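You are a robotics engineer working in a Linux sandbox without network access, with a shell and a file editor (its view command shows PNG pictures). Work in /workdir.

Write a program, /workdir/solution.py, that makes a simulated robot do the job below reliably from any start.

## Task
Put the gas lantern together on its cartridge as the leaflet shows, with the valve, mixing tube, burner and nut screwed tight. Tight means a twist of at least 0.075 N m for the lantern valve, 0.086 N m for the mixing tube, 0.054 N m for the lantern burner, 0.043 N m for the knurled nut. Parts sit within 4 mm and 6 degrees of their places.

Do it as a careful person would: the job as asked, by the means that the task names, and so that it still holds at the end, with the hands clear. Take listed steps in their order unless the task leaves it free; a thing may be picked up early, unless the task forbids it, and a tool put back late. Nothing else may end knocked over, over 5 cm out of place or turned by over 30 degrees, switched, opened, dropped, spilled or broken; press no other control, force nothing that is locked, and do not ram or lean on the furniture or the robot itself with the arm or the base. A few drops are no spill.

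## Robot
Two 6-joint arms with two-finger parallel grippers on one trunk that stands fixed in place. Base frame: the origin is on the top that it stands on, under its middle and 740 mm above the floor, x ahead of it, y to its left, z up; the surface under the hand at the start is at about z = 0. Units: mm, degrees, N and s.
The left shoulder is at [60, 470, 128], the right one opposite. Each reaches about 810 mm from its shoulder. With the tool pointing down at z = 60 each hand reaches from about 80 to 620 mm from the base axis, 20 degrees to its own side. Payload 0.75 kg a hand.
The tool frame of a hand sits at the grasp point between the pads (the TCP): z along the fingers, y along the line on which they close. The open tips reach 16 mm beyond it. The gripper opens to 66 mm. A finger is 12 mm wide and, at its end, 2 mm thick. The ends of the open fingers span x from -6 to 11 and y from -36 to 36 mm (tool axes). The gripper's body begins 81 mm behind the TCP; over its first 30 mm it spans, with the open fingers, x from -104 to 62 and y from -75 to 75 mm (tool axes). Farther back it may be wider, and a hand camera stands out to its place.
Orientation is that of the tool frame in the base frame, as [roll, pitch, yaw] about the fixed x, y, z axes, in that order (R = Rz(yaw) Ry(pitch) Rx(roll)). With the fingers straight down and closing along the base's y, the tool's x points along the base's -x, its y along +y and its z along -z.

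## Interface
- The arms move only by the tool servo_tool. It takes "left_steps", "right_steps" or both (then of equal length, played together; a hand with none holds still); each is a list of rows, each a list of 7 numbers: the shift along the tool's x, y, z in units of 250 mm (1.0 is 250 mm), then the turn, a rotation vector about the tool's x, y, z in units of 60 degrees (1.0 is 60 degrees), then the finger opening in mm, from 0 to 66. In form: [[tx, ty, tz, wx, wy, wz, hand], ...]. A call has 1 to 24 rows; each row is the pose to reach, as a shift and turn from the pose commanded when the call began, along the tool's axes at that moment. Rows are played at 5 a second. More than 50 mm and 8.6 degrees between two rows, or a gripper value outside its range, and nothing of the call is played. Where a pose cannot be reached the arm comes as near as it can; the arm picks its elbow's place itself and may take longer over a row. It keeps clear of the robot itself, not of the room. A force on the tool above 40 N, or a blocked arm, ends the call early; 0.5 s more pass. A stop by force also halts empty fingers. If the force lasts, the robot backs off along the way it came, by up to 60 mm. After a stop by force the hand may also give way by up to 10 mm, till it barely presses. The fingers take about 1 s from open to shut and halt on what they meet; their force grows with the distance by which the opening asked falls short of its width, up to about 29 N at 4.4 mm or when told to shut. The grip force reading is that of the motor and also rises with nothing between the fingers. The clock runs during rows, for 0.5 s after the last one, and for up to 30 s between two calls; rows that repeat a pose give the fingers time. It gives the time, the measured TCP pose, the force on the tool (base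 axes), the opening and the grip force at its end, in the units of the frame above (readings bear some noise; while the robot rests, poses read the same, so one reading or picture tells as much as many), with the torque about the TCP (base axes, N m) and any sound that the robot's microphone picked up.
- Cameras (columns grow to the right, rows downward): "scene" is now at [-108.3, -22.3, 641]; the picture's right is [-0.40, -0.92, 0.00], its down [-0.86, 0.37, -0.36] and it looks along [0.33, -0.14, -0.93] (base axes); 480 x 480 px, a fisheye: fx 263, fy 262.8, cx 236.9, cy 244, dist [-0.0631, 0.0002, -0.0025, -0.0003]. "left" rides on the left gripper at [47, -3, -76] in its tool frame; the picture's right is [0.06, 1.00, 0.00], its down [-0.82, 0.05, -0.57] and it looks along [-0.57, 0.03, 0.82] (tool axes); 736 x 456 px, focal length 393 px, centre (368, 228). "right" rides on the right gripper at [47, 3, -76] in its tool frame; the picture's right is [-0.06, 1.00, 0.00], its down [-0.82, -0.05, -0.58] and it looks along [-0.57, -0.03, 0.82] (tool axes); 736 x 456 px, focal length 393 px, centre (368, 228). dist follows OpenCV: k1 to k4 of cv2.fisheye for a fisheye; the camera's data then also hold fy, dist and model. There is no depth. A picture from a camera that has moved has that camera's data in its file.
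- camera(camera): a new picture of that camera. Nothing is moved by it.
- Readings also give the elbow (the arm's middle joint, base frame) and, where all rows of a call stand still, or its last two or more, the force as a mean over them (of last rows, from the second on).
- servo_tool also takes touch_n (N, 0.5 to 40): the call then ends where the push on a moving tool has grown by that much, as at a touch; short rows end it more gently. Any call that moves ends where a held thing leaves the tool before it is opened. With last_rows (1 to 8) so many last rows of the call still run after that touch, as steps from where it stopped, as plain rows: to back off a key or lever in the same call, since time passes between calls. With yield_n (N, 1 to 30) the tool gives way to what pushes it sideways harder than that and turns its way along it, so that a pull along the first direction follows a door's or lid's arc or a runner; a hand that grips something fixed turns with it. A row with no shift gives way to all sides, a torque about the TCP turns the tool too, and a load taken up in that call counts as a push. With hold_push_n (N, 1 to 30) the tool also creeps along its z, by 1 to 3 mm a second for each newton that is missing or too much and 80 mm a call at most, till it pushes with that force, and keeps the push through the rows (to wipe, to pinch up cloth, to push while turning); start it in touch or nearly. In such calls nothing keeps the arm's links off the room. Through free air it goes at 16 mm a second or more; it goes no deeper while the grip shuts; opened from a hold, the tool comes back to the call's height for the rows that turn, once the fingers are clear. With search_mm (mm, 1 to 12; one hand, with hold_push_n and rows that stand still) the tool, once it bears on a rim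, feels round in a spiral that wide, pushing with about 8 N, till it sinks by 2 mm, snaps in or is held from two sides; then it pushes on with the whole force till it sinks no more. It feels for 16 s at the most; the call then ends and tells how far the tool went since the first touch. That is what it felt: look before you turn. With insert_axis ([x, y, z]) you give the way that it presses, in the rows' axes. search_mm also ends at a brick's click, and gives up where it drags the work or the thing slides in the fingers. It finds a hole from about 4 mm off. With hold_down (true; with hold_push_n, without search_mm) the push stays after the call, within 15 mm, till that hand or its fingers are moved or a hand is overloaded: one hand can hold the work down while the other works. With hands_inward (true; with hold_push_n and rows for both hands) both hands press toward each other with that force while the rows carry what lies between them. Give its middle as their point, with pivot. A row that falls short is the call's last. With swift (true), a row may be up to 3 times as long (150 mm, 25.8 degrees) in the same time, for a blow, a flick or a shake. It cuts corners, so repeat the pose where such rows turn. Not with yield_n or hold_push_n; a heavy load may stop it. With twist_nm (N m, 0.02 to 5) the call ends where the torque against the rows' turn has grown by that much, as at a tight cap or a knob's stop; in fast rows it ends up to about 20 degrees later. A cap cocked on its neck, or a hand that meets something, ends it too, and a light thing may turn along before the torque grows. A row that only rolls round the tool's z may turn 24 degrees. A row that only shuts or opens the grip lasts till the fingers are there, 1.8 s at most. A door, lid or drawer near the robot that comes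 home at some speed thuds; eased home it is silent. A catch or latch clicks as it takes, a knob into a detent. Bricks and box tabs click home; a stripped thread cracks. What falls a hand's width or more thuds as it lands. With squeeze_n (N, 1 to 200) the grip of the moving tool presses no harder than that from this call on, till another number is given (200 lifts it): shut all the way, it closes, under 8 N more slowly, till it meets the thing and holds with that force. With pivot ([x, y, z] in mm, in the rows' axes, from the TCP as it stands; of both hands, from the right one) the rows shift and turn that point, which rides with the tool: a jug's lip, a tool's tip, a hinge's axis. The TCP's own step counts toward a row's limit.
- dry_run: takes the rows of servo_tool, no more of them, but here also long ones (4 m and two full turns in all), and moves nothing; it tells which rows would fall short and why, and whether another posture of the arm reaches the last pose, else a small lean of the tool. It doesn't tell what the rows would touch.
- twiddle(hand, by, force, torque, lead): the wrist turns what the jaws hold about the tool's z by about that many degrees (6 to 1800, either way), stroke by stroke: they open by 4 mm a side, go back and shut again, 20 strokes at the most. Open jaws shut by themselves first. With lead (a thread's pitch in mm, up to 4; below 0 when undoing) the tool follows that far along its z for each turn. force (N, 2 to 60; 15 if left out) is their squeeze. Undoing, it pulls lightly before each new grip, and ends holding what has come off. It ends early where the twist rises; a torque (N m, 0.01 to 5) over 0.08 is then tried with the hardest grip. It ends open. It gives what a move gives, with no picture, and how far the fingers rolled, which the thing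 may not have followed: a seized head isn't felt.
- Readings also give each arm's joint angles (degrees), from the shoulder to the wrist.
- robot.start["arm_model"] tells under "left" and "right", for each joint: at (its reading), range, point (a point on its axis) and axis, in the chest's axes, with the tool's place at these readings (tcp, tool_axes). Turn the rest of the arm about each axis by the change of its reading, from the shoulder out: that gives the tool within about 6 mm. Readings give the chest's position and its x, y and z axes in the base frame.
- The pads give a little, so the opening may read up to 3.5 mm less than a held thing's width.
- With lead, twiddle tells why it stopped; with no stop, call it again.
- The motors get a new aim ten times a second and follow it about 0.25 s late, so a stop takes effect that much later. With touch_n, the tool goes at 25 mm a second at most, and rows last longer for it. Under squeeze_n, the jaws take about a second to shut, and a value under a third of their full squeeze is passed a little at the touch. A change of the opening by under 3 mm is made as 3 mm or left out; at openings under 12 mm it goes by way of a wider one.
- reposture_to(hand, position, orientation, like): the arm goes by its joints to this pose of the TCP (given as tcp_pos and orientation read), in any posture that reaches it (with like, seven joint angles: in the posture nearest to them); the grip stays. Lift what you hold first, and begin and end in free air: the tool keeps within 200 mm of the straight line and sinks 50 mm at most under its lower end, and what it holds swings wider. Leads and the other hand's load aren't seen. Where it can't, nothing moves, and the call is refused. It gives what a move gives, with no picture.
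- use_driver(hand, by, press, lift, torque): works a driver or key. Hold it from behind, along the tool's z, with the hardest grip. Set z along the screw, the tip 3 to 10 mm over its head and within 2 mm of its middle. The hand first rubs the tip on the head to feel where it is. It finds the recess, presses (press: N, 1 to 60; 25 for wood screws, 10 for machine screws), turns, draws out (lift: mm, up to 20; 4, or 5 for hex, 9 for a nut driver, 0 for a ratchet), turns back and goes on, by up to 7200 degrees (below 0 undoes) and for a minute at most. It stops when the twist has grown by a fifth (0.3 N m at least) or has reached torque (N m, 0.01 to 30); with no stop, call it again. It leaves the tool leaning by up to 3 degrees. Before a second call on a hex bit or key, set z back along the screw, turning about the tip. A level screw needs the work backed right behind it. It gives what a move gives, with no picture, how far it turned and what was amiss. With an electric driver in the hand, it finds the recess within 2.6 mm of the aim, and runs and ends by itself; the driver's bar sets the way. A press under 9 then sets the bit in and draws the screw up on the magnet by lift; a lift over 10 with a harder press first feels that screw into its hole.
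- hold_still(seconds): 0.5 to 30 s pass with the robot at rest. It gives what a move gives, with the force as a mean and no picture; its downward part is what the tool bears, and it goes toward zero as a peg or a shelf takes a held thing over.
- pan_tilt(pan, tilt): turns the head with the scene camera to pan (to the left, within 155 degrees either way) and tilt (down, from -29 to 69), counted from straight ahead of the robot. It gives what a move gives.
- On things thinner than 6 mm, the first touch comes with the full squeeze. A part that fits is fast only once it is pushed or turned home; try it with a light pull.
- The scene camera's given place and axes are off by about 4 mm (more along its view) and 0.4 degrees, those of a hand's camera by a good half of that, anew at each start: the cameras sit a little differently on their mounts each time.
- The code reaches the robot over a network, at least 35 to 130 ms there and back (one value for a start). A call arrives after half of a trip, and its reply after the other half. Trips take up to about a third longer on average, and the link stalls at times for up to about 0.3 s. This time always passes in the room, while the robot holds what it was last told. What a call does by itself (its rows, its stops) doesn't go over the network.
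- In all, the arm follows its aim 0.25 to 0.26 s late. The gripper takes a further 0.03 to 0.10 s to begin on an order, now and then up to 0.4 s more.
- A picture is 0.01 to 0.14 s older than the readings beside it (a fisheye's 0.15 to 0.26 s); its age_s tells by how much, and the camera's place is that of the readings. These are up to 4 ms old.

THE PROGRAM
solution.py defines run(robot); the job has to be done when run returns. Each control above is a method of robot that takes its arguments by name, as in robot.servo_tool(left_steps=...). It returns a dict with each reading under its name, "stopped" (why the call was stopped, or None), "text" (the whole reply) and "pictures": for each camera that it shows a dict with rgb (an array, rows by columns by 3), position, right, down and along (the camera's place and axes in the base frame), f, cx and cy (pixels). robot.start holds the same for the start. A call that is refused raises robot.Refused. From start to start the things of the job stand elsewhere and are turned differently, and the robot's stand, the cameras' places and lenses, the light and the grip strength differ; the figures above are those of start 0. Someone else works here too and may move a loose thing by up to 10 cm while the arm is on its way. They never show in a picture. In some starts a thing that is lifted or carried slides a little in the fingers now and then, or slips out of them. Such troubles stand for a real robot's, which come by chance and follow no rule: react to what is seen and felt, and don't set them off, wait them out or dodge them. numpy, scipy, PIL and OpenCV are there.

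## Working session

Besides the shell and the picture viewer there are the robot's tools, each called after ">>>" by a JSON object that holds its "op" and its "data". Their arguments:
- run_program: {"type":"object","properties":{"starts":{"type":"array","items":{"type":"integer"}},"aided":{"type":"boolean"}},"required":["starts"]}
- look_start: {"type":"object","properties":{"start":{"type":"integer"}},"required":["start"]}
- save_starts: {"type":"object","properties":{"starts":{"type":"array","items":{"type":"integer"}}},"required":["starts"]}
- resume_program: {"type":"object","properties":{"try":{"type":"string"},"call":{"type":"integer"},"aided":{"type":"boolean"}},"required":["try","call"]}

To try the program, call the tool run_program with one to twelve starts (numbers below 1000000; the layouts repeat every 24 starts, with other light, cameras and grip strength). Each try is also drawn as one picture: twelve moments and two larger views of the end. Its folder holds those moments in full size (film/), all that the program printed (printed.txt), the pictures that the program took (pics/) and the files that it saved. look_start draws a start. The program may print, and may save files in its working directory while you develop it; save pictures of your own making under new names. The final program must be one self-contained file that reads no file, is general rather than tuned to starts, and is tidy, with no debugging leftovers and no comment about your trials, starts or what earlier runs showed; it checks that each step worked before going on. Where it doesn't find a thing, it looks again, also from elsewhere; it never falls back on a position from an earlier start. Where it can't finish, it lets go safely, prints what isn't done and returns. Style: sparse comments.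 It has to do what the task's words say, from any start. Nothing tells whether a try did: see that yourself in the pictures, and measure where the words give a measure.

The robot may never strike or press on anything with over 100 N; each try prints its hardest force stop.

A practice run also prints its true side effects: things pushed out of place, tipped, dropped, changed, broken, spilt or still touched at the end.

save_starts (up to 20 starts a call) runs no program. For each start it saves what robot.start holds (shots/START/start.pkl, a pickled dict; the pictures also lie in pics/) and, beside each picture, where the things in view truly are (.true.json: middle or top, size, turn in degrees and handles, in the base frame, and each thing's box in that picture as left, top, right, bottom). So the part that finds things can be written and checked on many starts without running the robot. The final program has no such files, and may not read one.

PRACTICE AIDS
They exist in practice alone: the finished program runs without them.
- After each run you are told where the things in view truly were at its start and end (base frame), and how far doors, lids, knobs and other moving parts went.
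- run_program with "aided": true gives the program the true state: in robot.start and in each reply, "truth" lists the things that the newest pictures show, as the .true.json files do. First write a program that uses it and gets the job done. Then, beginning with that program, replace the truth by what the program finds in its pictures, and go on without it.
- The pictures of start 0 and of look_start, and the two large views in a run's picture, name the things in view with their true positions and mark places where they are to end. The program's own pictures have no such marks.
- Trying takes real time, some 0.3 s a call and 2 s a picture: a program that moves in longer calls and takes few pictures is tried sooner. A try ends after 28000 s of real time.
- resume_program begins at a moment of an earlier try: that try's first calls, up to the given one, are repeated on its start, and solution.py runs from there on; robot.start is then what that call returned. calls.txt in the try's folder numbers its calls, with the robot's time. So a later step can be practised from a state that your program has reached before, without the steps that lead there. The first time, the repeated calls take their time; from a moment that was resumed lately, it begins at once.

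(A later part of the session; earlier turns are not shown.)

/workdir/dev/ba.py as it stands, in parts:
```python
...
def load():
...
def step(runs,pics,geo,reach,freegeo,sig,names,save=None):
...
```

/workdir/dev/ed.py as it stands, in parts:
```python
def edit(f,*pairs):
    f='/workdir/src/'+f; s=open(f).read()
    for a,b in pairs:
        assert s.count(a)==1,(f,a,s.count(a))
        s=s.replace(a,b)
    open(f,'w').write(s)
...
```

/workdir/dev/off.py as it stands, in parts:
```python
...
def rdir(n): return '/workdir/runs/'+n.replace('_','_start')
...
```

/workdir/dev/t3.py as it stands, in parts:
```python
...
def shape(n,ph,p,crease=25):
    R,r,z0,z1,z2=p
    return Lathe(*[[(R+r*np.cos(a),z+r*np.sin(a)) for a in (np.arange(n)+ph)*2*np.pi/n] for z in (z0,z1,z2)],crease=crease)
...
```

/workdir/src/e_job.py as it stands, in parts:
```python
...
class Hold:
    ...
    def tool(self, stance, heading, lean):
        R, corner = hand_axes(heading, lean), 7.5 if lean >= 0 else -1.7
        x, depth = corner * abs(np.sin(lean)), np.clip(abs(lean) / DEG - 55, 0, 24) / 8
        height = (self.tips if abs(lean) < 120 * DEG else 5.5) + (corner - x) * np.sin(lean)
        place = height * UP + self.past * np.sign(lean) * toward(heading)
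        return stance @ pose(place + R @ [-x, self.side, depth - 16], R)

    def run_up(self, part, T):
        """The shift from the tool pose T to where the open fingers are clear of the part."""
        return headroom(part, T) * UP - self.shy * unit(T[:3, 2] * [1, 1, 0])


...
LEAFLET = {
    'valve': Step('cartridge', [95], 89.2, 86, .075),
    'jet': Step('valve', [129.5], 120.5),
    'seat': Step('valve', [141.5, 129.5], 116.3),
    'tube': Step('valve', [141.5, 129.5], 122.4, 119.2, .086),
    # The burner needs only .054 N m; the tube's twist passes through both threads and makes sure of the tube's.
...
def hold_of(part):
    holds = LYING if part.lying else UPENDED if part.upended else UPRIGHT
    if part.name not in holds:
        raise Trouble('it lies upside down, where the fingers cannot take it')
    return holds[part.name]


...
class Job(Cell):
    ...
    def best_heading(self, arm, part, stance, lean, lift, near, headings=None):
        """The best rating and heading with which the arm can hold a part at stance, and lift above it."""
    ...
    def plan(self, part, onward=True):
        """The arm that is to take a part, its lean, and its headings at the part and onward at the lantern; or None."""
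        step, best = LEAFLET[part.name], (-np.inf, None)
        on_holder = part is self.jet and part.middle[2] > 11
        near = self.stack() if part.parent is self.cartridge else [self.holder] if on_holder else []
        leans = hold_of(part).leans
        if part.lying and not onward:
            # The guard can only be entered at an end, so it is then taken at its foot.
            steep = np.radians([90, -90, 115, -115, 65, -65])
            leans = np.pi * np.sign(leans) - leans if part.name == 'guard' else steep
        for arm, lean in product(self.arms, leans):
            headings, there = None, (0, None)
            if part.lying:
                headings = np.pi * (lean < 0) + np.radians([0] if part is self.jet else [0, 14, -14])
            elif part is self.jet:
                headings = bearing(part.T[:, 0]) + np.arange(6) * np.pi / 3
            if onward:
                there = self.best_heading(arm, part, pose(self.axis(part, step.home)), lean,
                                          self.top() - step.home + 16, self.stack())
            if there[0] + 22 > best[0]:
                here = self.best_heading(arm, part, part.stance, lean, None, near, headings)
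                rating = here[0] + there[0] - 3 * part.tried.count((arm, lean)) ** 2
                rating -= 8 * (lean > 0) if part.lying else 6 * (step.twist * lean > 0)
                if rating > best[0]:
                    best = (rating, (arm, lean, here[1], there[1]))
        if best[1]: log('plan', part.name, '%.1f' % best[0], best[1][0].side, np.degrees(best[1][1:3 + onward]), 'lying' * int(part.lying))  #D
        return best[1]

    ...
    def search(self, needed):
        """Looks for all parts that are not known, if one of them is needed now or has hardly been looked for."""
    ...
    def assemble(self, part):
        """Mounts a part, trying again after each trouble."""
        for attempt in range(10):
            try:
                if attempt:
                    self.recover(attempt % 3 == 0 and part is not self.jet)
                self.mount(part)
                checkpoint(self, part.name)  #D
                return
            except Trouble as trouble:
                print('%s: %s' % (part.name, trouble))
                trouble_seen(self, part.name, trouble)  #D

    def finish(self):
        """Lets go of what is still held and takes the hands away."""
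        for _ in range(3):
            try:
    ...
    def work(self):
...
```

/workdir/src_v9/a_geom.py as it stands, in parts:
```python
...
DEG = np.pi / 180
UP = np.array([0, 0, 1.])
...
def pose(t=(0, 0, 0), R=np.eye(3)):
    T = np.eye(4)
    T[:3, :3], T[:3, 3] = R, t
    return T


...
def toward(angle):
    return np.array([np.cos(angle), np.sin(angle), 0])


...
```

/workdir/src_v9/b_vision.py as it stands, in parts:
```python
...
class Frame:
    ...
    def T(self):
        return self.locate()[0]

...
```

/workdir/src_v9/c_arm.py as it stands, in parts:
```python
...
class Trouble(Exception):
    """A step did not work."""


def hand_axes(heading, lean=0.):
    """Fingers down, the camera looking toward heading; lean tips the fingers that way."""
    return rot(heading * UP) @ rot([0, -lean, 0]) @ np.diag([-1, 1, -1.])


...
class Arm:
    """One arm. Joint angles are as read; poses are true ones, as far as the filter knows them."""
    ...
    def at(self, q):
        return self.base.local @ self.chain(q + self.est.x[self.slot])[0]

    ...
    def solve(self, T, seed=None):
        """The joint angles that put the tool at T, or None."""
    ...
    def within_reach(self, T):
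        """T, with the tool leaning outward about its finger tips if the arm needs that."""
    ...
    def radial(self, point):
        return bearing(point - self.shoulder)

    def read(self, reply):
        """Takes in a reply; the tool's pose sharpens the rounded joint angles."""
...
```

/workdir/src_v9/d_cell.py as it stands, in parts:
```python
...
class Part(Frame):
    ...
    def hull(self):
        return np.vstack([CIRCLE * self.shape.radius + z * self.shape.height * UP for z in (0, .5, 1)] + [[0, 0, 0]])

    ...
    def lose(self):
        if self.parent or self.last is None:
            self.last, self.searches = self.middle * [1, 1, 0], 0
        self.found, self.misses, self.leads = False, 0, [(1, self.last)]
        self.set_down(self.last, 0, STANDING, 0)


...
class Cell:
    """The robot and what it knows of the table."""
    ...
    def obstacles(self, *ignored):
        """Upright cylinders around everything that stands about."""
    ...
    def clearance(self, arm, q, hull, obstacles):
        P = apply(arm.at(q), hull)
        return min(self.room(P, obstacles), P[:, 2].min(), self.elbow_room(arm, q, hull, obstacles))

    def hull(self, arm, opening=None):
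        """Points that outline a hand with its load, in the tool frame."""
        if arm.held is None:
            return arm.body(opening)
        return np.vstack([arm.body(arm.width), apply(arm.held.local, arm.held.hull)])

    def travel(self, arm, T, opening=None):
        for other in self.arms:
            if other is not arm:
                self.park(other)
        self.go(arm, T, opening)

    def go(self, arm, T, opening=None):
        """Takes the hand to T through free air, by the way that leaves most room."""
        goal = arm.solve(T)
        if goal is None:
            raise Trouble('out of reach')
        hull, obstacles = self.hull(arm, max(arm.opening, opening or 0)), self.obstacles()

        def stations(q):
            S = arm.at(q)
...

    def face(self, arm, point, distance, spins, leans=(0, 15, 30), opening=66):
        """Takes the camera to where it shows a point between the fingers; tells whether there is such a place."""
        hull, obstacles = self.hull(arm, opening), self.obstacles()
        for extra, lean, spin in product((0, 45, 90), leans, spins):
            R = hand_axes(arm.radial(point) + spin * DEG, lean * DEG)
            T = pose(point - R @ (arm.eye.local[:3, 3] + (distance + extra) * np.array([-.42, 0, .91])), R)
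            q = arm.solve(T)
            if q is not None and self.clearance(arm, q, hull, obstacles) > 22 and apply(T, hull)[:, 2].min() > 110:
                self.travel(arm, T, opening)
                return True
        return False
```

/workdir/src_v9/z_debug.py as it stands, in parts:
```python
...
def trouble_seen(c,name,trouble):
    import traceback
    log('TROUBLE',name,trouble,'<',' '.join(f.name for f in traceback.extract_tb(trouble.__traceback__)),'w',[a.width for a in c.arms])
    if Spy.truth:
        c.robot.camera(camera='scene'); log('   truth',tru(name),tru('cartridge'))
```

>>> {"op": "run_program", "data": {"starts": [158,147,148,145,163,164], "aided": true}}

```text
start 158: the program ran to its end; ended at 1369 s after 652 calls; force stops 0; side effects: none; picture: runs/064_start158/film.png
truly, at the start (base frame, mm): globe seat middle [55.0, 310.0, 8.0], turned -103.0 degrees; mesh mantle middle [124.0, 187.0, 15.0], turned -69.0 degrees; wire guard middle [268.0, -148.0, 36.0], turned -93.0 degrees; glass globe middle [262.0, -295.0, 50.0], turned -70.0 degrees; heat shield middle [150.0, -218.0, 7.0], turned -84.0 degrees; lantern hood middle [30.0, -283.0, 13.0], turned -65.0 degrees; lantern valve middle [64.0, 96.0, 22.0], turned -58.0 degrees; mixing tube middle [184.0, 232.0, 28.0], turned -100.0 degrees; lantern burner middle [400.0, 136.0, 47.0], turned -107.0 degrees; knurled nut middle [40.0, -143.0, 10.0], turned -86.0 degrees; lantern leaflet middle [462.0, -217.0, 133.0], turned -97.0 degrees; gas cartridge middle [178.0, 0.0, 48.0], turned -90.0 degrees; jet holder middle [215.0, 132.0, 6.0], turned -57.0 degrees
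truly, at the end (base frame, mm): globe seat middle [166.0, 9.0, 124.0], turned -76.0 degrees; mesh mantle middle [165.0, 9.0, 199.0], turned -70.0 degrees; wire guard middle [165.0, 11.0, 155.0], turned -96.0 degrees; glass globe middle [165.0, 9.0, 169.0], turned -41.0 degrees; heat shield middle [165.0, 9.0, 226.0], turned -84.0 degrees; lantern hood middle [165.0, 9.0, 237.0], turned -20.0 degrees; mixing tube middle [166.0, 9.0, 147.0], turned -136.0 degrees; lantern burner middle [166.0, 9.0, 212.0], turned -164.0 degrees; knurled nut middle [166.0, 9.0, 259.0], turned -123.0 degrees; lantern leaflet middle [462.0, -217.0, 133.0], turned -97.0 degrees; jet holder middle [214.0, 133.0, 6.0], turned -57.0 degrees
The lantern is put together.

start 147: the program ran to its end; ended at 1379 s after 664 calls; force stops 0; side effects: none; picture: runs/064_start147/film.png
truly, at the start (base frame, mm): globe seat middle [43.0, 201.0, 8.0], turned -80.0 degrees; mesh mantle middle [269.0, 276.0, 15.0], turned -106.0 degrees; wire guard middle [345.0, -49.0, 36.0], turned -95.0 degrees; glass globe middle [268.0, -275.0, 50.0], turned -97.0 degrees; heat shield middle [118.0, -129.0, 7.0], turned -81.0 degrees; lantern hood middle [126.0, -314.0, 13.0], turned -120.0 degrees; lantern valve middle [54.0, 93.0, 22.0], turned -69.0 degrees; mixing tube middle [326.0, 98.0, 28.0], turned -62.0 degrees; lantern burner middle [368.0, 217.0, 47.0], turned -88.0 degrees; knurled nut middle [22.0, -94.0, 10.0], turned -126.0 degrees; gas cartridge middle [178.0, 0.0, 48.0], turned -90.0 degrees; lantern leaflet middle [442.0, -330.0, 133.0], turned -90.0 degrees; jet holder middle [140.0, 128.0, 6.0], turned -124.0 degrees
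truly, at the end (base frame, mm): globe seat middle [167.0, 0.0, 124.0], turned 112.0 degrees; mesh mantle middle [167.0, -1.0, 199.0], turned 72.0 degrees; wire guard middle [166.0, 0.0, 155.0], turned -120.0 degrees; glass globe middle [168.0, 1.0, 169.0], turned -67.0 degrees; lantern hood middle [167.0, 0.0, 237.0], turned 143.0 degrees; mixing tube middle [167.0, 0.0, 147.0], turned -111.0 degrees; lantern burner middle [167.0, 0.0, 212.0], turned -140.0 degrees; knurled nut middle [167.0, 0.0, 259.0], turned 16.0 degrees; lantern leaflet middle [442.0, -330.0, 133.0], turned -90.0 degrees; jet holder middle [140.0, 129.0, 6.0], turned -124.0 degrees
The lantern is put together.

start 148: the program ran to its end; ended at 1533 s after 730 calls; force stops 0; side effects: none; picture: runs/064_start148/film.png
truly, at the start (base frame, mm): globe seat middle [64.0, 293.0, 8.0], turned -101.0 degrees; mesh mantle middle [145.0, 159.0, 15.0], turned -74.0 degrees; wire guard middle [242.0, -176.0, 36.0], turned -63.0 degrees; glass globe middle [197.0, -341.0, 50.0], turned -98.0 degrees; heat shield middle [138.0, -139.0, 7.0], turned -88.0 degrees; lantern hood middle [100.0, -290.0, 13.0], turned -90.0 degrees; lantern valve middle [-10.0, 95.0, 22.0], turned -58.0 degrees; mixing tube middle [340.0, 75.0, 28.0], turned -73.0 degrees; lantern burner middle [324.0, 174.0, 47.0], turned -69.0 degrees; knurled nut middle [60.0, -120.0, 10.0], turned -115.0 degrees; jet holder middle [262.0, 135.0, 6.0], turned -119.0 degrees; lantern leaflet middle [463.0, -200.0, 133.0], turned -96.0 degrees; gas cartridge middle [178.0, 0.0, 48.0], turned -90.0 degrees
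truly, at the end (base frame, mm): globe seat middle [167.0, 4.0, 124.0], turned -96.0 degrees; wire guard middle [167.0, 6.0, 155.0], turned -136.0 degrees; glass globe middle [167.0, 4.0, 169.0], turned -139.0 degrees; lantern hood middle [166.0, 4.0, 237.0], turned -164.0 degrees; knurled nut middle [167.0, 4.0, 259.0], turned -143.0 degrees; lantern leaflet middle [463.0, -200.0, 133.0], turned -96.0 degrees; jet holder middle [261.0, 136.0, 6.0], turned -119.0 degrees
guard: it is not where it was
The lantern is put together.

start 145: the program ran to its end; ended at 1382 s after 683 calls; force stops 0; side effects: none; picture: runs/064_start145/film.png
truly, at the start (base frame, mm): globe seat middle [85.0, 311.0, 8.0], turned -91.0 degrees; mesh mantle middle [234.0, 211.0, 15.0], turned -96.0 degrees; wire guard middle [264.0, -137.0, 36.0], turned -88.0 degrees; glass globe middle [211.0, -285.0, 50.0], turned -59.0 degrees; heat shield middle [121.0, -165.0, 7.0], turned -87.0 degrees; lantern hood middle [5.0, -291.0, 13.0], turned -85.0 degrees; lantern valve middle [87.0, 164.0, 22.0], turned -79.0 degrees; mixing tube middle [278.0, 149.0, 28.0], turned -63.0 degrees; lantern burner middle [385.0, 172.0, 47.0], turned -90.0 degrees; knurled nut middle [0.0, -161.0, 10.0], turned -101.0 degrees; lantern leaflet middle [452.0, -228.0, 133.0], turned -80.0 degrees; gas cartridge middle [178.0, 0.0, 48.0], turned -90.0 degrees; jet holder middle [165.0, 122.0, 6.0], turned -96.0 degrees
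truly, at the end (base frame, mm): globe seat middle [171.0, 0.0, 124.0], turned -65.0 degrees; wire guard middle [172.0, 0.0, 155.0], turned -52.0 degrees; glass globe middle [171.0, 0.0, 169.0], turned -35.0 degrees; lantern hood middle [171.0, 1.0, 237.0], turned 167.0 degrees; knurled nut middle [171.0, 0.0, 259.0], turned -140.0 degrees; lantern leaflet middle [452.0, -228.0, 133.0], turned -80.0 degrees; jet holder middle [166.0, 124.0, 6.0], turned -96.0 degrees
The lantern is put together.

start 163: the program ran to its end; ended at 1663 s after 783 calls; force stops 0; side effects: none; picture: runs/064_start163/film.png
truly, at the start (base frame, mm): globe seat middle [28.0, 255.0, 8.0], turned -110.0 degrees; mesh mantle middle [183.0, 262.0, 15.0], turned -100.0 degrees; wire guard middle [265.0, -127.0, 36.0], turned -97.0 degrees; glass globe middle [230.0, -293.0, 50.0], turned -60.0 degrees; heat shield middle [128.0, -184.0, 7.0], turned -99.0 degrees; lantern hood middle [21.0, -301.0, 13.0], turned -72.0 degrees; lantern valve middle [-24.0, 129.0, 22.0], turned -96.0 degrees; mixing tube middle [250.0, 170.0, 28.0], turned -63.0 degrees; lantern burner middle [324.0, 242.0, 47.0], turned -78.0 degrees; knurled nut middle [56.0, -210.0, 10.0], turned -95.0 degrees; gas cartridge middle [178.0, 0.0, 48.0], turned -90.0 degrees; lantern leaflet middle [462.0, -353.0, 133.0], turned -96.0 degrees; jet holder middle [188.0, 166.0, 6.0], turned -83.0 degrees
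truly, at the end (base frame, mm): globe seat middle [171.0, 2.0, 124.0], turned -103.0 degrees; wire guard middle [171.0, 2.0, 155.0], turned -87.0 degrees; glass globe middle [171.0, 2.0, 169.0], turned -33.0 degrees; lantern hood middle [172.0, 2.0, 237.0], turned 145.0 degrees; knurled nut middle [171.0, 3.0, 259.0], turned -129.0 degrees; lantern leaflet middle [462.0, -353.0, 133.0], turned -96.0 degrees; jet holder middle [188.0, 166.0, 6.0], turned -83.0 degrees
globe: it is not where it was
The lantern is put together.

start 164: the program ran to its end; ended at 1592 s after 757 calls; force stops 0; side effects: none; picture: runs/064_start164/film.png
truly, at the start (base frame, mm): globe seat middle [31.0, 298.0, 8.0], turned -124.0 degrees; mesh mantle middle [170.0, 277.0, 15.0], turned -105.0 degrees; wire guard middle [298.0, -154.0, 36.0], turned -114.0 degrees; glass globe middle [288.0, -286.0, 50.0], turned -74.0 degrees; heat shield middle [168.0, -125.0, 7.0], turned -92.0 degrees; lantern hood middle [129.0, -284.0, 13.0], turned -102.0 degrees; lantern valve middle [85.0, 188.0, 22.0], turned -84.0 degrees; mixing tube middle [328.0, 130.0, 28.0], turned -63.0 degrees; lantern burner middle [219.0, 258.0, 47.0], turned -67.0 degrees; knurled nut middle [75.0, -128.0, 10.0], turned -86.0 degrees; gas cartridge middle [178.0, 0.0, 48.0], turned -90.0 degrees; lantern leaflet middle [496.0, -314.0, 133.0], turned -85.0 degrees; jet holder middle [167.0, 133.0, 6.0], turned -125.0 degrees
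truly, at the end (base frame, mm): globe seat middle [166.0, 1.0, 124.0], turned -125.0 degrees; mesh mantle middle [166.0, 2.0, 199.0], turned -131.0 degrees; wire guard middle [166.0, 1.0, 155.0], turned -138.0 degrees; glass globe middle [166.0, 2.0, 169.0], turned -43.0 degrees; lantern hood middle [167.0, 2.0, 237.0], turned -57.0 degrees; lantern burner middle [166.0, 2.0, 212.0], turned -118.0 degrees; knurled nut middle [166.0, 2.0, 259.0], turned -114.0 degrees; lantern leaflet middle [496.0, -314.0, 133.0], turned -85.0 degrees; jet holder middle [167.0, 133.0, 6.0], turned -125.0 degrees
seat: it slid in the fingers
tube: it is not where it was
The lantern is put together.
```

```bash
cd /workdir && awk '$1>=545 && $1<=610' runs/063_start158/calls.txt | cut -c1-60 | paste - - - ; python3 - <<'E'
import json,glob,numpy as np
for f in sorted(glob.glob('runs/063_start158/pics/*.json')):
    n=int(f.split('/')[-1][:3])
    if 540<=n<=625:
        j=json.load(open(f)); print(f.split('/')[-1],np.round(j['position']),np.round(j['along'],2))
E
cat mont.py
```

```text
545 1123.7 s servo_tool	546 1125.3 s servo_tool	547 1125.4 s camera
548 1131.1 s servo_tool	549 1131.2 s camera	550 1133.6 s servo_tool
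551 1133.7 s camera	552 1135.8 s servo_tool	553 1138.2 s servo_tool
554 1140.6 s servo_tool	555 1143.0 s servo_tool	556 1145.4 s servo_tool
557 1147.0 s servo_tool	558 1148.0 s servo_tool	559 1150.4 s servo_tool
560 1152.6 s servo_tool	561 1153.6 s servo_tool	562 1155.8 s servo_tool
563 1157.6 s servo_tool	564 1162.6 s servo_tool	565 1162.7 s camera
566 1168.2 s servo_tool	567 1168.3 s camera	568 1177.2 s servo_tool
569 1183.2 s servo_tool	570 1186.8 s servo_tool	571 1193.3 s servo_tool
572 1196.7 s servo_tool	573 1202.4 s servo_tool	574 1208.2 s servo_tool
575 1214.2 s servo_tool	576 1218.4 s servo_tool	577 1218.5 s camera
578 1220.8 s servo_tool	579 1226.3 s servo_tool	580 1230.0 s servo_tool
581 1230.0 s camera	582 1235.9 s servo_tool	583 1236.7 s servo_tool
584 1236.8 s camera	585 1246.0 s servo_tool	586 1249.7 s servo_tool
587 1255.8 s servo_tool	588 1259.0 s servo_tool	589 1264.9 s servo_tool
590 1268.8 s servo_tool	591 1268.9 s camera	592 1271.2 s servo_tool
593 1276.9 s servo_tool	594 1279.1 s servo_tool	595 1279.2 s camera
596 1285.0 s servo_tool	597 1285.2 s camera	598 1289.4 s servo_tool
599 1289.5 s camera	600 1294.1 s servo_tool	601 1294.2 s camera
602 1298.6 s servo_tool	603 1298.7 s camera	604 1302.4 s servo_tool
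605 1302.5 s camera	606 1307.8 s servo_tool	607 1307.9 s camera
608 1311.2 s servo_tool	609 1311.3 s camera	610 1317.3 s servo_tool
549_right.json [ 117. -281.  122.] [ 0.31  0.72 -0.62]
551_right.json [206. -86. 362.] [ 0.23  0.76 -0.61]
554_right.json [152. -62. 358.] [ 0.23  0.75 -0.62]
559_right.json [152. -59. 341.] [ 0.22  0.75 -0.63]
566_right.json [151. -71. 334.] [ 0.23  0.76 -0.61]
569_right.json [ -49. -305.  158.] [ 0.7   0.3  -0.65]
571_right.json [ -40. -301.  119.] [ 0.7   0.3  -0.64]
582_right.json [ -43. -306.  134.] [ 0.7   0.29 -0.65]
584_right.json [ 263. -111.  371.] [ 0.23  0.75 -0.62]
587_right.json [155. -63. 369.] [ 0.23  0.75 -0.62]
593_right.json [154. -57. 348.] [ 0.22  0.74 -0.64]
601_right.json [150. -69. 352.] [ 0.23  0.76 -0.61]
603_right.json [  35. -213.  147.] [-0.01  0.79 -0.61]
605_right.json [  34. -204.  109.] [-0.01  0.79 -0.61]
619_scene.json [-88.  25. 661.] [ 0.58  0.2  -0.79]
621_right.json [  33. -219.  221.] [-0.01  0.61 -0.79]
import sys,cv2,numpy as np,glob
# mont.py run n1 n2 ... -> /tmp/m.jpg (overlay pictures by call number)
d='/workdir/runs/'+sys.argv[1].replace('_','_start'); ims=[]
for n in sys.argv[2:]:
    im=cv2.imread('%s/v%03d.jpg'%(d,int(n)))
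    if im is None: print('missing',n); continue
    if len(sys.argv)>3: im=cv2.resize(im,(736,456),interpolation=cv2.INTER_AREA)
    cv2.putText(im,n,(5,20),0,.7,(0,255,0),2); ims.append(im)
if len(ims)>1:
    while len(ims)%2: ims.append(ims[0]*0)
    ims=[np.vstack([np.hstack(ims[i:i+2]) for i in range(0,len(ims),2)])]
cv2.imwrite('/tmp/m.jpg',ims[0],[cv2.IMWRITE_JPEG_QUALITY,92])
```

```bash
cd /workdir && python3 - <<'E'
import json,glob,numpy as np,cv2
cams=[l.split() for l in open('runs/063_start158/calls.txt') if l.strip().endswith('camera')]
fs=[f for f in sorted(glob.glob('runs/063_start158/pics/*.json')) if not f.split('/')[-1].startswith('000')]
print(len(cams),len(fs))
for c,f in list(zip(cams[::-1],fs[::-1]))[::-1]:
    if 545<=int(c[0])<=600:
        j=json.load(open(f)); print(c[0],c[1],f.split('/')[-1],np.round(j['position']),np.round(j['along'],2))
ims=[]
for f in fs:
    n=int(f.split('/')[-1][:3])
    if 605<=n<=650:
        im=cv2.imread(f[:-5]+'.png')
        if im.shape[1]==480: im=cv2.copyMakeBorder(im[12:468],0,0,128,128,0)
        im=cv2.resize(im,(490,304),interpolation=cv2.INTER_AREA); cv2.putText(im,f.split('/')[-1][:-5],(5,20),0,.7,(0,255,0),2); ims.append(im)
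while len(ims)%3: ims.append(ims[0]*0)
cv2.imwrite('/tmp/m.jpg',np.vstack([np.hstack(ims[i:i+3]) for i in range(0,len(ims),3)]))
E
```

```text
139 139
547 1125.4 601_right.json [150. -69. 352.] [ 0.23  0.76 -0.61]
549 1131.2 603_right.json [  35. -213.  147.] [-0.01  0.79 -0.61]
551 1133.7 605_right.json [  34. -204.  109.] [-0.01  0.79 -0.61]
565 1162.7 619_scene.json [-88.  25. 661.] [ 0.58  0.2  -0.79]
567 1168.3 621_right.json [  33. -219.  221.] [-0.01  0.61 -0.79]
577 1218.5 631_left.json [ 70. -64. 166.] [-0.15 -0.75 -0.64]
581 1230.0 636_scene.json [-88.  25. 661.] [ 0.58  0.2  -0.79]
584 1236.8 639_right.json [ 106. -180.  222.] [-0.35  0.5  -0.79]
591 1268.9 646_left.json [118. -60. 213.] [-0.3  -0.49 -0.82]
595 1279.2 650_scene.json [-88.  25. 661.] [ 0.58  0.2  -0.79]
597 1285.2 652_right.json [ -36. -199.  219.] [ 0.35  0.49 -0.8 ]
599 1289.5 654_right.json [ -38. -261.  220.] [ 0.32  0.52 -0.79]
```

View /tmp/m.jpg

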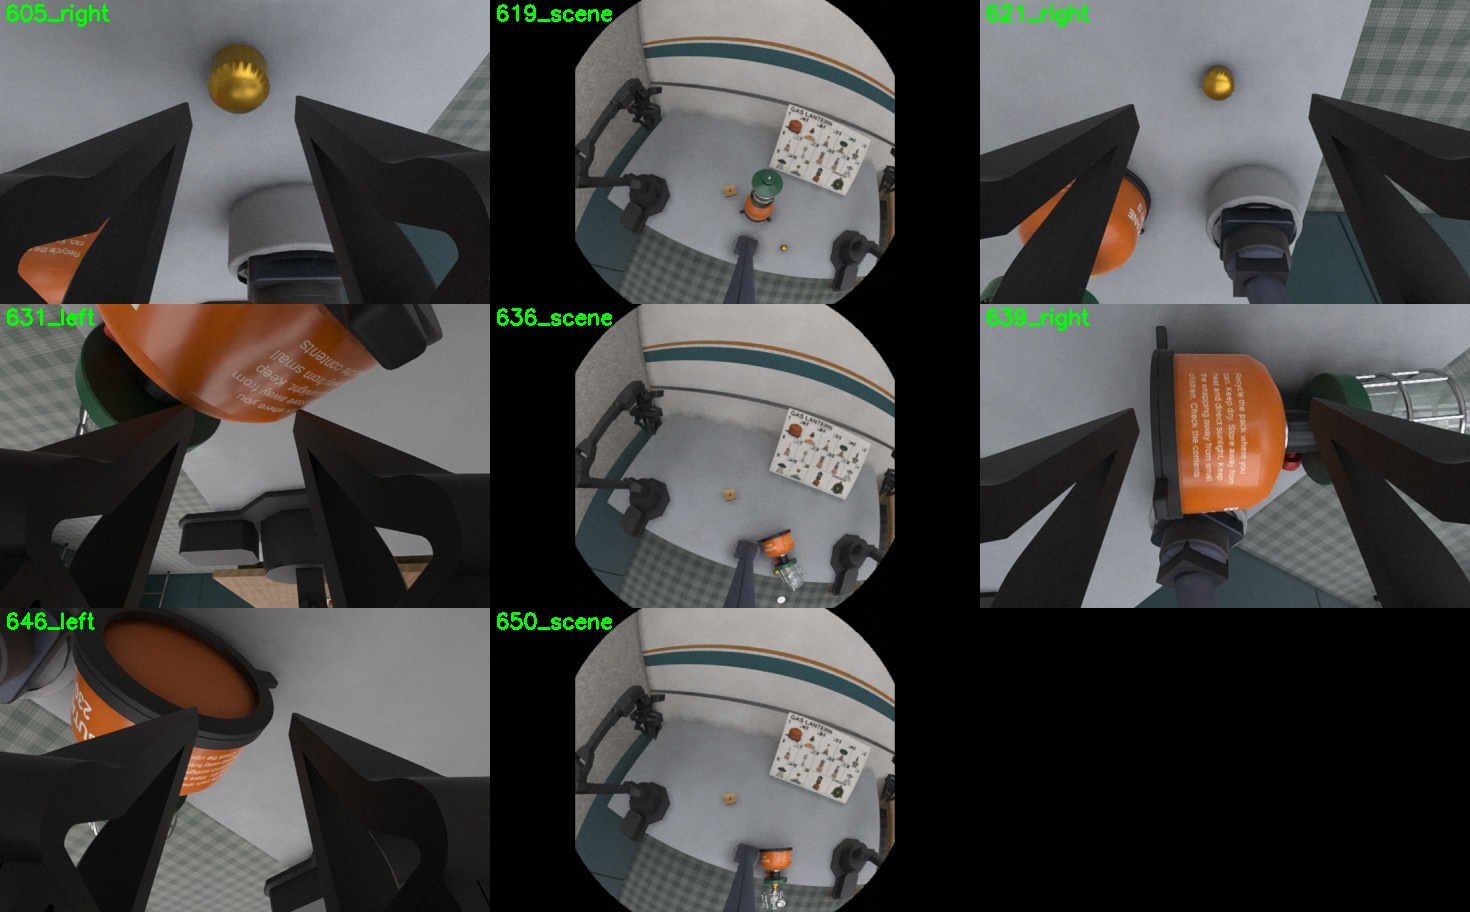

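```bash
cd /workdir && cat dev/off.py; grep -h "travel spare" runs/05[268]_*/log.txt runs/064_*/log.txt runs/047_*/log.txt | awk '{print $4}' | sort -n | uniq -c | head -30
```

```text
import sys,os,glob,json,zlib,base64
os.chdir('/tmp')
exec(''.join(open(f).read() for f in sorted(glob.glob('/workdir/src/[a-y]_*.py')))+open('/workdir/src/z_debug.py').read())
def rdir(n): return '/workdir/runs/'+n.replace('_','_start')
def load(n,tag): return restore(base64.b64encode(zlib.compress(open(rdir(n)+'/cp_%s.pkl'%tag,'rb').read())),None)
def pic(f):
    j=json.load(open(f[:-4]+'.json')); j['rgb']=cv2.imread(f)[...,::-1]; return j
def sync(arm,p):
    """sets arm.q from a picture's given camera pose"""
    T=View(p).given@inv(arm.eye.rest)
    x=arm.est.x.copy(); arm.est.x[:]=0; q=arm.solve(T); arm.est.x[:]=x; arm.q=q
def shrunk(p,k):
    p=dict(p); p['rgb']=cv2.resize(p['rgb'],None,fx=1/k,fy=1/k,interpolation=cv2.INTER_AREA); p['f']/=k; p['cx']/=k; p['cy']/=k; return p
def over(v,sh,T,z=2,im=None):
    if im is None: im=cv2.resize(v.rgb,None,fx=z,fy=z,interpolation=cv2.INTER_CUBIC)
    X,u,_,seen=v.outline(sh,T,4)
    for x in (u[seen]+.5)*z-.5: cv2.circle(im,(int(x[0]*8),int(x[1]*8)),7,(255,0,255),-1,cv2.LINE_AA,3)
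    return im
def picat(run,call):
    """the picture taken by a call number"""
    t=[l.split() for l in open(rdir(run)+'/calls.txt')]
    k=sum(1 for l in t[:call] if l[-1]=='camera')
    fs=[f for f in sorted(glob.glob(rdir(run)+'/pics/*.png'),key=lambda f:int(os.path.basename(f).split('_')[0])) if not os.path.basename(f).startswith('000')]
    return fs[k-1]
def viewof(c,arm,f):
    v=View(pic(f)); v.cover([apply(inv(arm.eye.local),o) for o in Fingers(arm.width).outlines]); v.arm=arm; arm.view=v; return v
def crop(v,im,T,h,r=110,z=1):
    k=im.shape[1]/v.size[0]; u=(v.project(apply(T,h/2*UP))*k).astype(int); r=int(r*k/2)
    return cv2.getRectSubPix(im,(2*r,2*r),(float(u[0]),float(u[1])))
def save(ims,n=4):
    while len(ims)%n: ims.append(ims[0]*0)
    cv2.imwrite('/tmp/m.jpg',np.vstack([np.hstack(ims[i:i+n]) for i in range(0,len(ims),n)])[...,::-1],[cv2.IMWRITE_JPEG_QUALITY,92])
def cpcall(run,tag): return int([l for l in open(rdir(run)+'/log.txt') if l.strip().endswith('CHECKPOINT '+tag)][-1][1:].split(']')[0])
def picof(run,c,arm):
    """the picture whose camera pose matches the arm's readings"""
    want=(arm.chain(arm.q)[0]@arm.eye.rest)[:3,3]
    fs=sorted(glob.glob(rdir(run)+'/pics/*_%s.png'%arm.side))
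    d=[np.linalg.norm(np.array(json.load(open(f[:-4]+'.json'))['position'])-want) for f in fs]
    return [f for f,e in zip(fs,d) if e<min(d)+.05][-1]
def upgrade(c):
    c.holder=c.parts['holder']; c.refound=False; c.__dict__.setdefault('first',None)
    for p in c.parts.values(): p.__dict__.setdefault('tried',[]); p.__dict__.setdefault('turned',0.)
    for a in c.arms: a.calibrated=True; a.__dict__.setdefault('hold',None); a.__dict__.setdefault('taken',None)
    return c
      1 -26
      1 -18
      1 -13
      2 -11
      4 -10
      2 -9
      2 -8
      1 -7
      6 -6
     10 -5
     17 -4
    134 -3
    169 -2
    210 -1
     67 -0
    292 0
    110 1
     86 2
     68 3
    118 4
     74 5
     60 6
     46 7
     58 8
     45 9
     47 10
     42 11
     52 12
     42 13
     30 14
```

```bash
cd /workdir && cat > /tmp/t1.py <<'E'
exec(open('/workdir/dev/off.py').read())
def log(*a): print(*a)
c=load('064_158','hood'); nut=c.parts['nut']
L,R=c.arms
for a in c.arms:
    a.q=a.solve(pose(a.shoulder*[1,1,0]+[190,0,250],hand_axes(0))); a.parked=True
print(nut.foot,c.cartridge.foot)
p=c.plan(nut); nut.tried.append(p[:2]); p=c.plan(nut); nut.tried.append(p[:2]); p=c.plan(nut)
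paths=[]
def follow(self,path,opening=None): paths.append([self.q]+path)
Arm.follow=follow
for lean in (0,15,30,45):
  for arm in c.arms:
    r,h=c.best_heading(arm,nut,nut.stance,lean*DEG,None,[])
    print(arm.side,lean,r,h and h/DEG)
    if h is None: continue
    hold=hold_of(nut); T=hold.tool(nut.stance,h,lean*DEG); away=hold.run_up(nut,T)
    S=arm.within_reach(pose(away)@T@pose(-40*UP)); c.go(arm,S,hold.opening)
    P=paths[-1]; hull=c.hull(arm,66); ob=c.obstacles()
    way=np.vstack([np.linspace(a,b,int(np.abs(b-a).max()/(2*DEG))+2) for a,b in zip(P,P[1:])])
    print('    least',min(c.clearance(arm,q,hull,ob) for q in way),'goal',c.clearance(arm,way[-1],hull,ob))
E
python3 /tmp/t1.py
```

```text
[  40.06 -142.23    0.09] [171.84  -0.87   0.04]
plan nut 34.8 right [15.   93.46 76.6 ] 
plan nut 32.5 left [ 15.   -91.86 -76.64] 
plan nut 31.8 right [15.   93.46 76.6 ] 
left 0 -inf None
right 0 20.3888800219525 63.46375461262814
   travel spare -2 via 1
    least 33.29658025298285 goal 36.73779475114149
left 15 18.1065774132701 -91.85599017440211
   travel spare -37 via 2
    least -5.949535953411829 goal 22.625308861209852
right 15 20.372306591675617 93.46375461262815
   travel spare 9 via 0
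    least 43.838413600256544 goal 44.568681635053096
left 30 -inf None
right 30 11.831304255132522 63.46375461262814
   travel spare 5 via 0
    least 39.791030206966944 goal 39.791030206966944
left 45 -inf None
right 45 14.502531532948053 93.46375461262815
   travel spare 0 via 0
    least 32.03238737244931 goal 32.03238737244931
```

```bash
cd /workdir && for f in runs/05[268]_*/log.txt runs/064_*/log.txt runs/047_*/log.txt; do awk -v f=${f:5:12} '/plan |CHECKPOINT|TROUBLE|lay_out|vantage [0-9]/{last=$0} /travel spare/{ if($4<-5) print f,$1,$4,$6,substr(last,1,70)}' $f; done | sed 's/  */ /g'
```

```text
052_start106 [435] -9 2 [435] vantage 0.66 [ -28.53 -157.33 0. ] 0
052_start57/ [393] -6 1 [393] plan mantle 40.7 left [ 15. -59.51 -77.15] 
052_start57/ [427] -6 2 [427] plan guard 33.4 left [ 45. -71.73 -77.14] 
052_start63/ [357] -6 1 [357] plan mantle 40.4 left [ 15. -41.13 -77.19] 
052_start65/ [363] -10 0 [363] plan mantle 40.8 left [ 15. -43.45 -76.43] 
052_start66/ [120] -8 1 [118] plan jet 34.8 right [ 0. 59.38 77. ] 
052_start66/ [485] -26 2 [484] plan shield 39.6 left [ 15. -73.84 -76.9 ] 
056_start130 [467] -9 2 [467] vantage 0.40 [ -28.84 -157.28 0. ] 0
056_start130 [574] -10 2 [574] vantage 0.97 [-82.9 0.68 0. ] 0
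056_start74/ [514] -13 2 [513] plan shield 35.5 left [ 15. -57.63 -75.01] 
056_start82/ [514] -7 1 [514] vantage 0.60 [ -30.36 -156.99 0. ] 0
058_start79/ [589] -11 2 [588] plan shield 36.8 left [ 15. -56.08 -74.83] 
058_start80/ [609] -6 2 [608] plan shield 31.3 left [ 30. -21.6 -75.59] 
058_start80/ [679] -10 2 [677] plan nut 27.2 left [ 15. -108.33 -75.63] 
058_start80/ [696] -18 2 [696] vantage 0.97 [-67.38 48.29 0. ] 0
058_start81/ [510] -6 2 [510] plan guard 31.9 left [ 45. -71.8 -77. ] 
058_start82/ [428] -6 2 [428] plan mantle 28.9 right [ 30. 172.26 79.2 ] 
058_start82/ [530] -8 1 [530] vantage 0.64 [ -29.61 -157.13 0. ] 0
047_start46/ [457] -11 2 [457] plan mantle 32.7 left [ 15. -208.39 -76.63] 
047_start55/ [553] -10 2 [552] plan shield 36.7 left [ 15. -56.13 -74.96] 
```

```bash
cd /workdir && rm -rf src_v10 && cp -r src src_v10 && cat > /tmp/e.py <<'E'
exec(open('dev/ed.py').read())
s=open('src/d_cell.py').read()
a=s.index("    def go(self, arm, T, opening=None):"); b=s.index("    def face(self")
new='''    def route(self, arm, goal, opening):
        """The joints' way to goal that leaves most room, and how much that is away from its ends."""
        hull, obstacles, dice = self.hull(arm, opening), self.obstacles(), np.random.default_rng(0)
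        ends = [(self.clearance(arm, q, hull, obstacles), q) for q in (arm.q, goal)]
        height = max(arm.at(q)[2, 3] for _, q in ends) + 20

        def stations(q):
            S = arm.at(q)
            inward, level = -toward(arm.radial(S[:3, 3])), height - S[2, 3]
            shifts = [up * UP + back * inward for up, back in
                      ((50, 0), (110, 0), (level, 0), (0, 110), (50, 130), (180, 0), (110, 200))] + [-90 * S[:3, 2]]
            vias = [arm.solve(pose(shift) @ S, q) for shift in shifts]
            return [[]] + [[via] for via in vias if via is not None]

        def legs(path):
            return np.abs(np.diff(path, axis=0))[:, :5].max(1)

        def bent(path):
            while len(path) < 6:
                k = legs(path).argmax() + 1
                path = np.insert(path, k, (path[k - 1] + path[k]) / 2, 0)
            bend = np.sin(np.linspace(0, np.pi, 6)) * np.exp(-(np.arange(6) - dice.uniform(1, 4)) ** 2 / 2)
            return [path[0], *(path + np.outer(bend, dice.normal(0, [2, 4, 6, 3, 6, 12])) * DEG)[1:-1].clip(
                arm.low, arm.high), path[-1]]

        def width(path, rival):
            least = np.inf
            for a, b in zip(path, path[1:]):
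                for q in np.linspace(a, b, int(np.abs(b - a).max() / (3 * DEG)) + 2)[1:]:
                    excused = max(0, *(35 - room - 60 * np.abs(q - end)[:5].max() for room, end in ends))
                    least = min(least, self.clearance(arm, q, hull, obstacles) + excused)
                    if least < rival:
                        return least
            return least

        paths = [[arm.q] + a + b + [goal] for a, b in product(stations(arm.q), stations(goal))]
        way, room = None, -np.inf
        for path in sorted(paths, key=lambda path: legs(path).sum()) + [None] * 300:
            path = path or bent(way)
            way, room = max((way, room), (path, width(path, room)), key=lambda choice: choice[1])
            if room > 32 - 6 * (len(way) > 4):
                break
        return way, room

    def go(self, arm, T, opening=None, margin=15):
        """Takes the hand to T through free air."""
        goal = arm.solve(T)
        if goal is None:
            raise Trouble('out of reach')
        path, room = self.route(arm, goal, max(arm.opening, opening or 0))
        log('   travel spare %.0f via %d' % (room - 35, len(path) - 2))  #D
        if room < margin:
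            raise Blocked('there is no free way for the arm')
        ease = goal + (path[-2] - goal) * min(.5, 1.2 * DEG / np.abs(path[-2] - goal).max(initial=1e-6))
        arm.parked = False
        arm.follow([via for via in path[1:-1] for _ in range(2)] + [ease, goal], opening)

    def park(self, arm):
        if not arm.parked:
            self.go(arm, pose(arm.shoulder * [1, 1, 0] + [190, 0, 250], hand_axes(0)), margin=0)
            arm.parked = True

'''
open('src/d_cell.py','w').write(s[:a]+new+s[b:])
edit('d_cell.py',("""                self.travel(arm, T, opening)
                return True
""","""                with suppress(Blocked):
                    self.travel(arm, T, opening)
                    return True
"""))
edit('c_arm.py',('''    """A step did not work."""
''','''    """A step did not work."""


class Blocked(Trouble):
    """An arm was not moved, as it would have come too near to something."""
'''))
E
python3 /tmp/e.py; head -20 src/a_geom.py
```

```text
"""Puts the gas lantern together on its cartridge.

The outlines of the parts are fitted to the hand cameras' pictures. One filter follows where the parts
are and how far the arms truly lie from their readings; the arms are steered by that estimate.
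Lengths are in mm, angles in radians, poses are 4 x 4 matrices.
"""
from itertools import product

import cv2
import numpy as np

DEG = np.pi / 180
UP = np.array([0, 0, 1.])


# ---------------------------------------------------------------- poses

def rot(v):
    return cv2.Rodrigues(np.asarray(v, float))[0]
```

```bash
cd /workdir && cat > /tmp/e.py <<'E'
exec(open('dev/ed.py').read())
edit('a_geom.py',("from itertools import product\n","from contextlib import suppress\nfrom itertools import product\n"))
s=open('src/d_cell.py').read()
a=s.index("        def bent(path):"); b=s.index("    def go(self")
new='''        def bent(path):
            while len(path) < 6:
                k = legs(path).argmax() + 1
                path = np.insert(path, k, (path[k - 1] + path[k]) / 2, 0)
            bump = np.exp(-(np.arange(1, 5) - dice.uniform(1, 4)) ** 2 / 2)
            vias = path[1:-1] + np.outer(bump, dice.normal(0, [2, 4, 6, 3, 6, 12])) * DEG
            return [arm.q, *vias.clip(arm.low, arm.high), goal]

        def better(path):
            least = np.inf
            for a, b in zip(path, path[1:]):
                for q in np.linspace(a, b, int(np.abs(b - a).max() / (3 * DEG)) + 2)[1:]:
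                    excused = max(0, *(35 - there - 60 * np.abs(q - end)[:5].max() for there, end in ends))
                    least = min(least, self.clearance(arm, q, hull, obstacles) + excused)
                    if least <= room:
                        return way, room
            return path, least

        paths = [[arm.q] + a + b + [goal] for a, b in product(stations(arm.q), stations(goal))]
        way, room = None, -np.inf
        for path in sorted(paths, key=lambda path: legs(path).sum()):
            if room < 32:
                way, room = better(path)
        for _ in range(300):
            if room < 26:
                way, room = better(bent(way))
        return way, room

'''
open('src/d_cell.py','w').write(s[:a]+new+s[b:])
edit('e_job.py',("""                rating -= 8 * (lean > 0) if part.lying else 6 * (step.twist * lean > 0)
""","""                rating -= 8 * (lean > 0) if part.lying else 6 * (step.twist * lean > 0)
                rating -= max(np.linalg.norm((part.foot - arm.shoulder)[:2]) - 520, 0) / 20
"""),
("""                trouble_seen(self, part.name, trouble)  #D
""","""                trouble_seen(self, part.name, trouble)  #D
                if 'force' in str(trouble):
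                    # What the arm ran into may have been the lantern.
                    self.cartridge.lose()
"""))
E
python3 /tmp/e.py; cat > /tmp/t1.py <<'E'
exec(open('/workdir/dev/off.py').read())
import time
def log(*a): pass
np.set_printoptions(precision=0)
def trial(run,tag,name,sides):
    c=load(run,tag); part=c.parts[name]
    for a in c.arms:
        a.q=a.solve(pose(a.shoulder*[1,1,0]+[190,0,250],hand_axes(0))); a.parked=True
    seq=[]
    for _ in range(3):
        p=c.plan(part); part.tried.append(p[:2]); seq.append((p[0].side,round(p[1]/DEG)))
    print(run,name,part.foot,seq); part.tried=[]
    arms=c.arms
    for side in sides:
        arm=[a for a in arms if a.side==side][0]
        c.arms=[arm]; ob=Cell.obstacles; 
        c.obstacles=lambda *i,c=c:(setattr(c,'arms',arms),ob(c,*i))[1]
        best=None
        for lean in hold_of(part).leans:
            r,h=c.best_heading(arm,part,part.stance,lean,None,[])
            if h is not None and (best is None or r>best[0]): best=(r,h,lean)
        c.arms=arms
        if not best: continue
        r,h,lean=best
        hold=hold_of(part); T=hold.tool(part.stance,h,lean); away=hold.run_up(part,T)
        S=arm.within_reach(pose(away)@T@pose(-40*UP)); t=time.time(); P,room=c.route(arm,arm.solve(S),66)
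        hull=c.hull(arm,66); o=c.obstacles()
        way=np.vstack([np.linspace(a,b,int(np.abs(b-a).max()/(1*DEG))+2) for a,b in zip(P,P[1:])])
        print('   ',side,round(lean/DEG),'room %.0f'%room,'n',len(P),'least %.0f'%min(c.clearance(arm,q,hull,o) for q in way),'goal %.0f'%c.clearance(arm,way[-1],hull,o),'%.1fs'%(time.time()-t))
        if len(P)>4:
            for q in P: print('        ',q/DEG,arm.at(q)[:3,3])
trial('064_158','hood','nut',['left','right'])
trial('058_80','hood','nut',['left','right'])
trial('052_66','globe','shield',['left','right'])
trial('056_74','globe','shield',['left','right'])
E
python3 /tmp/t1.py
```

```text
064_158 nut [  40. -142.    0.] [('right', 15), ('right', 15), ('left', 15)]
    left 15 room 30 n 6 least 23 goal 23 0.7s
         [ -1. -32. 115.  -0.  99.   4.] [250. 470. 250.]
         [ -1. -26.  88.  -0. 118.   4.] [253. 470. 363.]
         [45.  7. 64. -0. 94.  3.] [368. 159. 331.]
         [67. 22. 50. -0. 78.  2.] [273. -46. 313.]
         [90. 40. 40. -0. 72.  2.] [  51. -166.  203.]
         [91. 44. 52. -0. 72.  4.] [  40. -130.   82.]
    right 0 room 33 n 3 least 33 goal 37 0.2s
058_80 nut [  23. -158.   -0.] [('right', 45), ('right', 30), ('right', 45)]
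    left 15 room 29 n 6 least 23 goal 25 0.5s
         [ -1. -32. 115.   2.  96.  -2.] [250. 470. 250.]
         [ -1. -31. 110.   2.  99.  -3.] [254. 470. 273.]
         [ 44.   8.  67.   4.  86. -12.] [373. 144. 305.]
         [ 67.  26.  44.   5.  76. -17.] [272. -66. 304.]
         [ 90.  48.  25.   6.  76. -21.] [  38. -181.  203.]
         [ 91.  49.  41.   6.  75. -20.] [  27. -146.   82.]
    right 0 room 34 n 2 least 32 goal 32 0.1s
052_66 shield [  73. -151.    0.] [('right', 15), ('right', 15), ('left', 15)]
    left 15 room 35 n 6 least 31 goal 31 0.6s
         [ -0. -31. 114.   2.  97.   1.] [250. 470. 250.]
         [ -1. -53. 114.   2. 117.   0.] [123. 470. 302.]
         [ 22. -32.  94.   1. 103.   4.] [253. 394. 360.]
         [ 44. -11.  74.  -0.  88.   7.] [325. 220. 396.]
         [90. 37. 38. -3. 74. 16.] [  72. -149.  238.]
         [90. 47. 46. -3. 73. 18.] [  69. -139.   82.]
    right 0 room 35 n 3 least 35 goal 35 0.1s
056_74 shield [128. -77.   0.] [('right', 30), ('right', 15), ('right', 45)]
    left 15 room 35 n 6 least 25 goal 25 0.7s
         [  0. -30. 114.   2.  97.   0.] [250. 470. 250.]
         [ -0. -25.  88.   2. 116.  -0.] [253. 470. 363.]
         [ 43.   4.  63.  -5. 100.  30.] [362. 209. 347.]
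         [64. 17. 50. -8. 87. 45.] [301.  25. 340.]
         [ 87.  34.  39. -12.  85.  61.] [ 128. -104.  252.]
         [ 88.  38.  63. -13.  75.  68.] [117. -72.  82.]
    right 15 room 33 n 2 least 33 goal 41 0.1s
```

```bash
cd /workdir && grep -h " plan \(nut\|shield\|hood\|guard\|globe\)" runs/05[268]_*/log.txt runs/064_*/log.txt runs/047_*/log.txt | sed 's/\[ */[/; s/\. / /' | awk '{split($6,a,"["); printf "%s %s %d\n",$3,$5,a[2]}' | sort | uniq -c
```

```text
      1 globe left 0
     11 globe right 0
     46 globe right 30
     48 guard left 0
      1 guard right 0
      6 guard right 45
      5 hood left 0
     33 hood right 0
      9 hood right 15
      8 hood right 30
      1 nut left 0
     11 nut right 0
     39 nut right 15
      4 nut right 30
     10 shield left 0
      8 shield right 0
     36 shield right 15
      4 shield right 30
```

```bash
cd /workdir && python3 - <<'E'
import re,glob,collections
C=collections.Counter()
for f in glob.glob('runs/05[268]_*/log.txt')+glob.glob('runs/064_*/log.txt')+glob.glob('runs/04*/log.txt'):
    for l in open(f):
        m=re.search(r'plan (nut|shield|hood|guard|globe) \S+ (\w+) \[\s*(-?\d+)',l)
        if m and 'lying' not in l: C[m[1],m[2],int(m[3])]+=1
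for k in sorted(C): print(k,C[k],end='; ')
E
cat > /tmp/t2.py <<'E'
exec(open('/workdir/dev/off.py').read())
def log(*a): pass
import re
prev=dict(zip(list(LEAFLET)[1:],LEAFLET))
for run in ['058_74','058_79','058_80','058_81','058_82','052_66','058_75']:
    out=[]
    L=open(rdir(run)+'/log.txt').read()
    for name in list(LEAFLET)[1:]:
        c=load(run,prev[name]); part=c.parts[name]
        if not part.found and name!='jet': continue
        p=c.plan(part); m=re.search(r'plan %s \S+ (\w+) \[\s*(-?\d+)'%name,L)
        if (p[0].side,round(p[1]/DEG))!=(m[1],int(m[2])): out.append((name,m[1],m[2],'->',p[0].side,round(p[1]/DEG)))
    print(run,out)
E
python3 /tmp/t2.py
```

```text
('globe', 'left', 45) 1; ('globe', 'right', 30) 66; ('globe', 'right', 45) 5; ('guard', 'left', 45) 62; ('guard', 'right', -35) 1; ('guard', 'right', 45) 10; ('hood', 'left', 30) 5; ('hood', 'right', -35) 1; ('hood', 'right', 15) 54; ('hood', 'right', 30) 10; ('nut', 'left', 15) 1; ('nut', 'right', 0) 6; ('nut', 'right', 15) 52; ('nut', 'right', 30) 9; ('nut', 'right', 50) 1; ('shield', 'left', 15) 4; ('shield', 'left', 30) 6; ('shield', 'right', -36) 1; ('shield', 'right', 15) 57; ('shield', 'right', 30) 5; ('shield', 'right', 50) 1; 058_74 [('guard', 'left', '45', '->', 'right', 45)]
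058_79 [('guard', 'left', '45', '->', 'right', 45)]
058_80 [('guard', 'left', '45', '->', 'right', 45), ('shield', 'left', '30', '->', 'right', 30), ('nut', 'left', '15', '->', 'right', 45)]
058_81 [('guard', 'left', '45', '->', 'right', 45)]
058_82 [('globe', 'right', '45', '->', 'left', 45)]
052_66 [('shield', 'left', '15', '->', 'right', 15)]
058_75 []
```

```bash
cd /workdir && cat > /tmp/e.py <<'E'
exec(open('dev/ed.py').read())
edit('e_job.py',("""                rating -= max(np.linalg.norm((part.foot - arm.shoulder)[:2]) - 520, 0) / 20
""",""))
E
python3 /tmp/e.py; python3 dev/mk.py runs/064_start158 hood; cat > /tmp/patch.py <<'E'
def patch(c):
    c.parts['nut'].tried=[(c.arms[1],l) for l in hold_of(c.parts['nut']).leans]*2
E
./build.sh src/z_debug.py dev/cp.py /tmp/patch.py dev/x6.py
```

```text
['[504] CHECKPOINT hood_held\n', '[520] CHECKPOINT hood\n']
```

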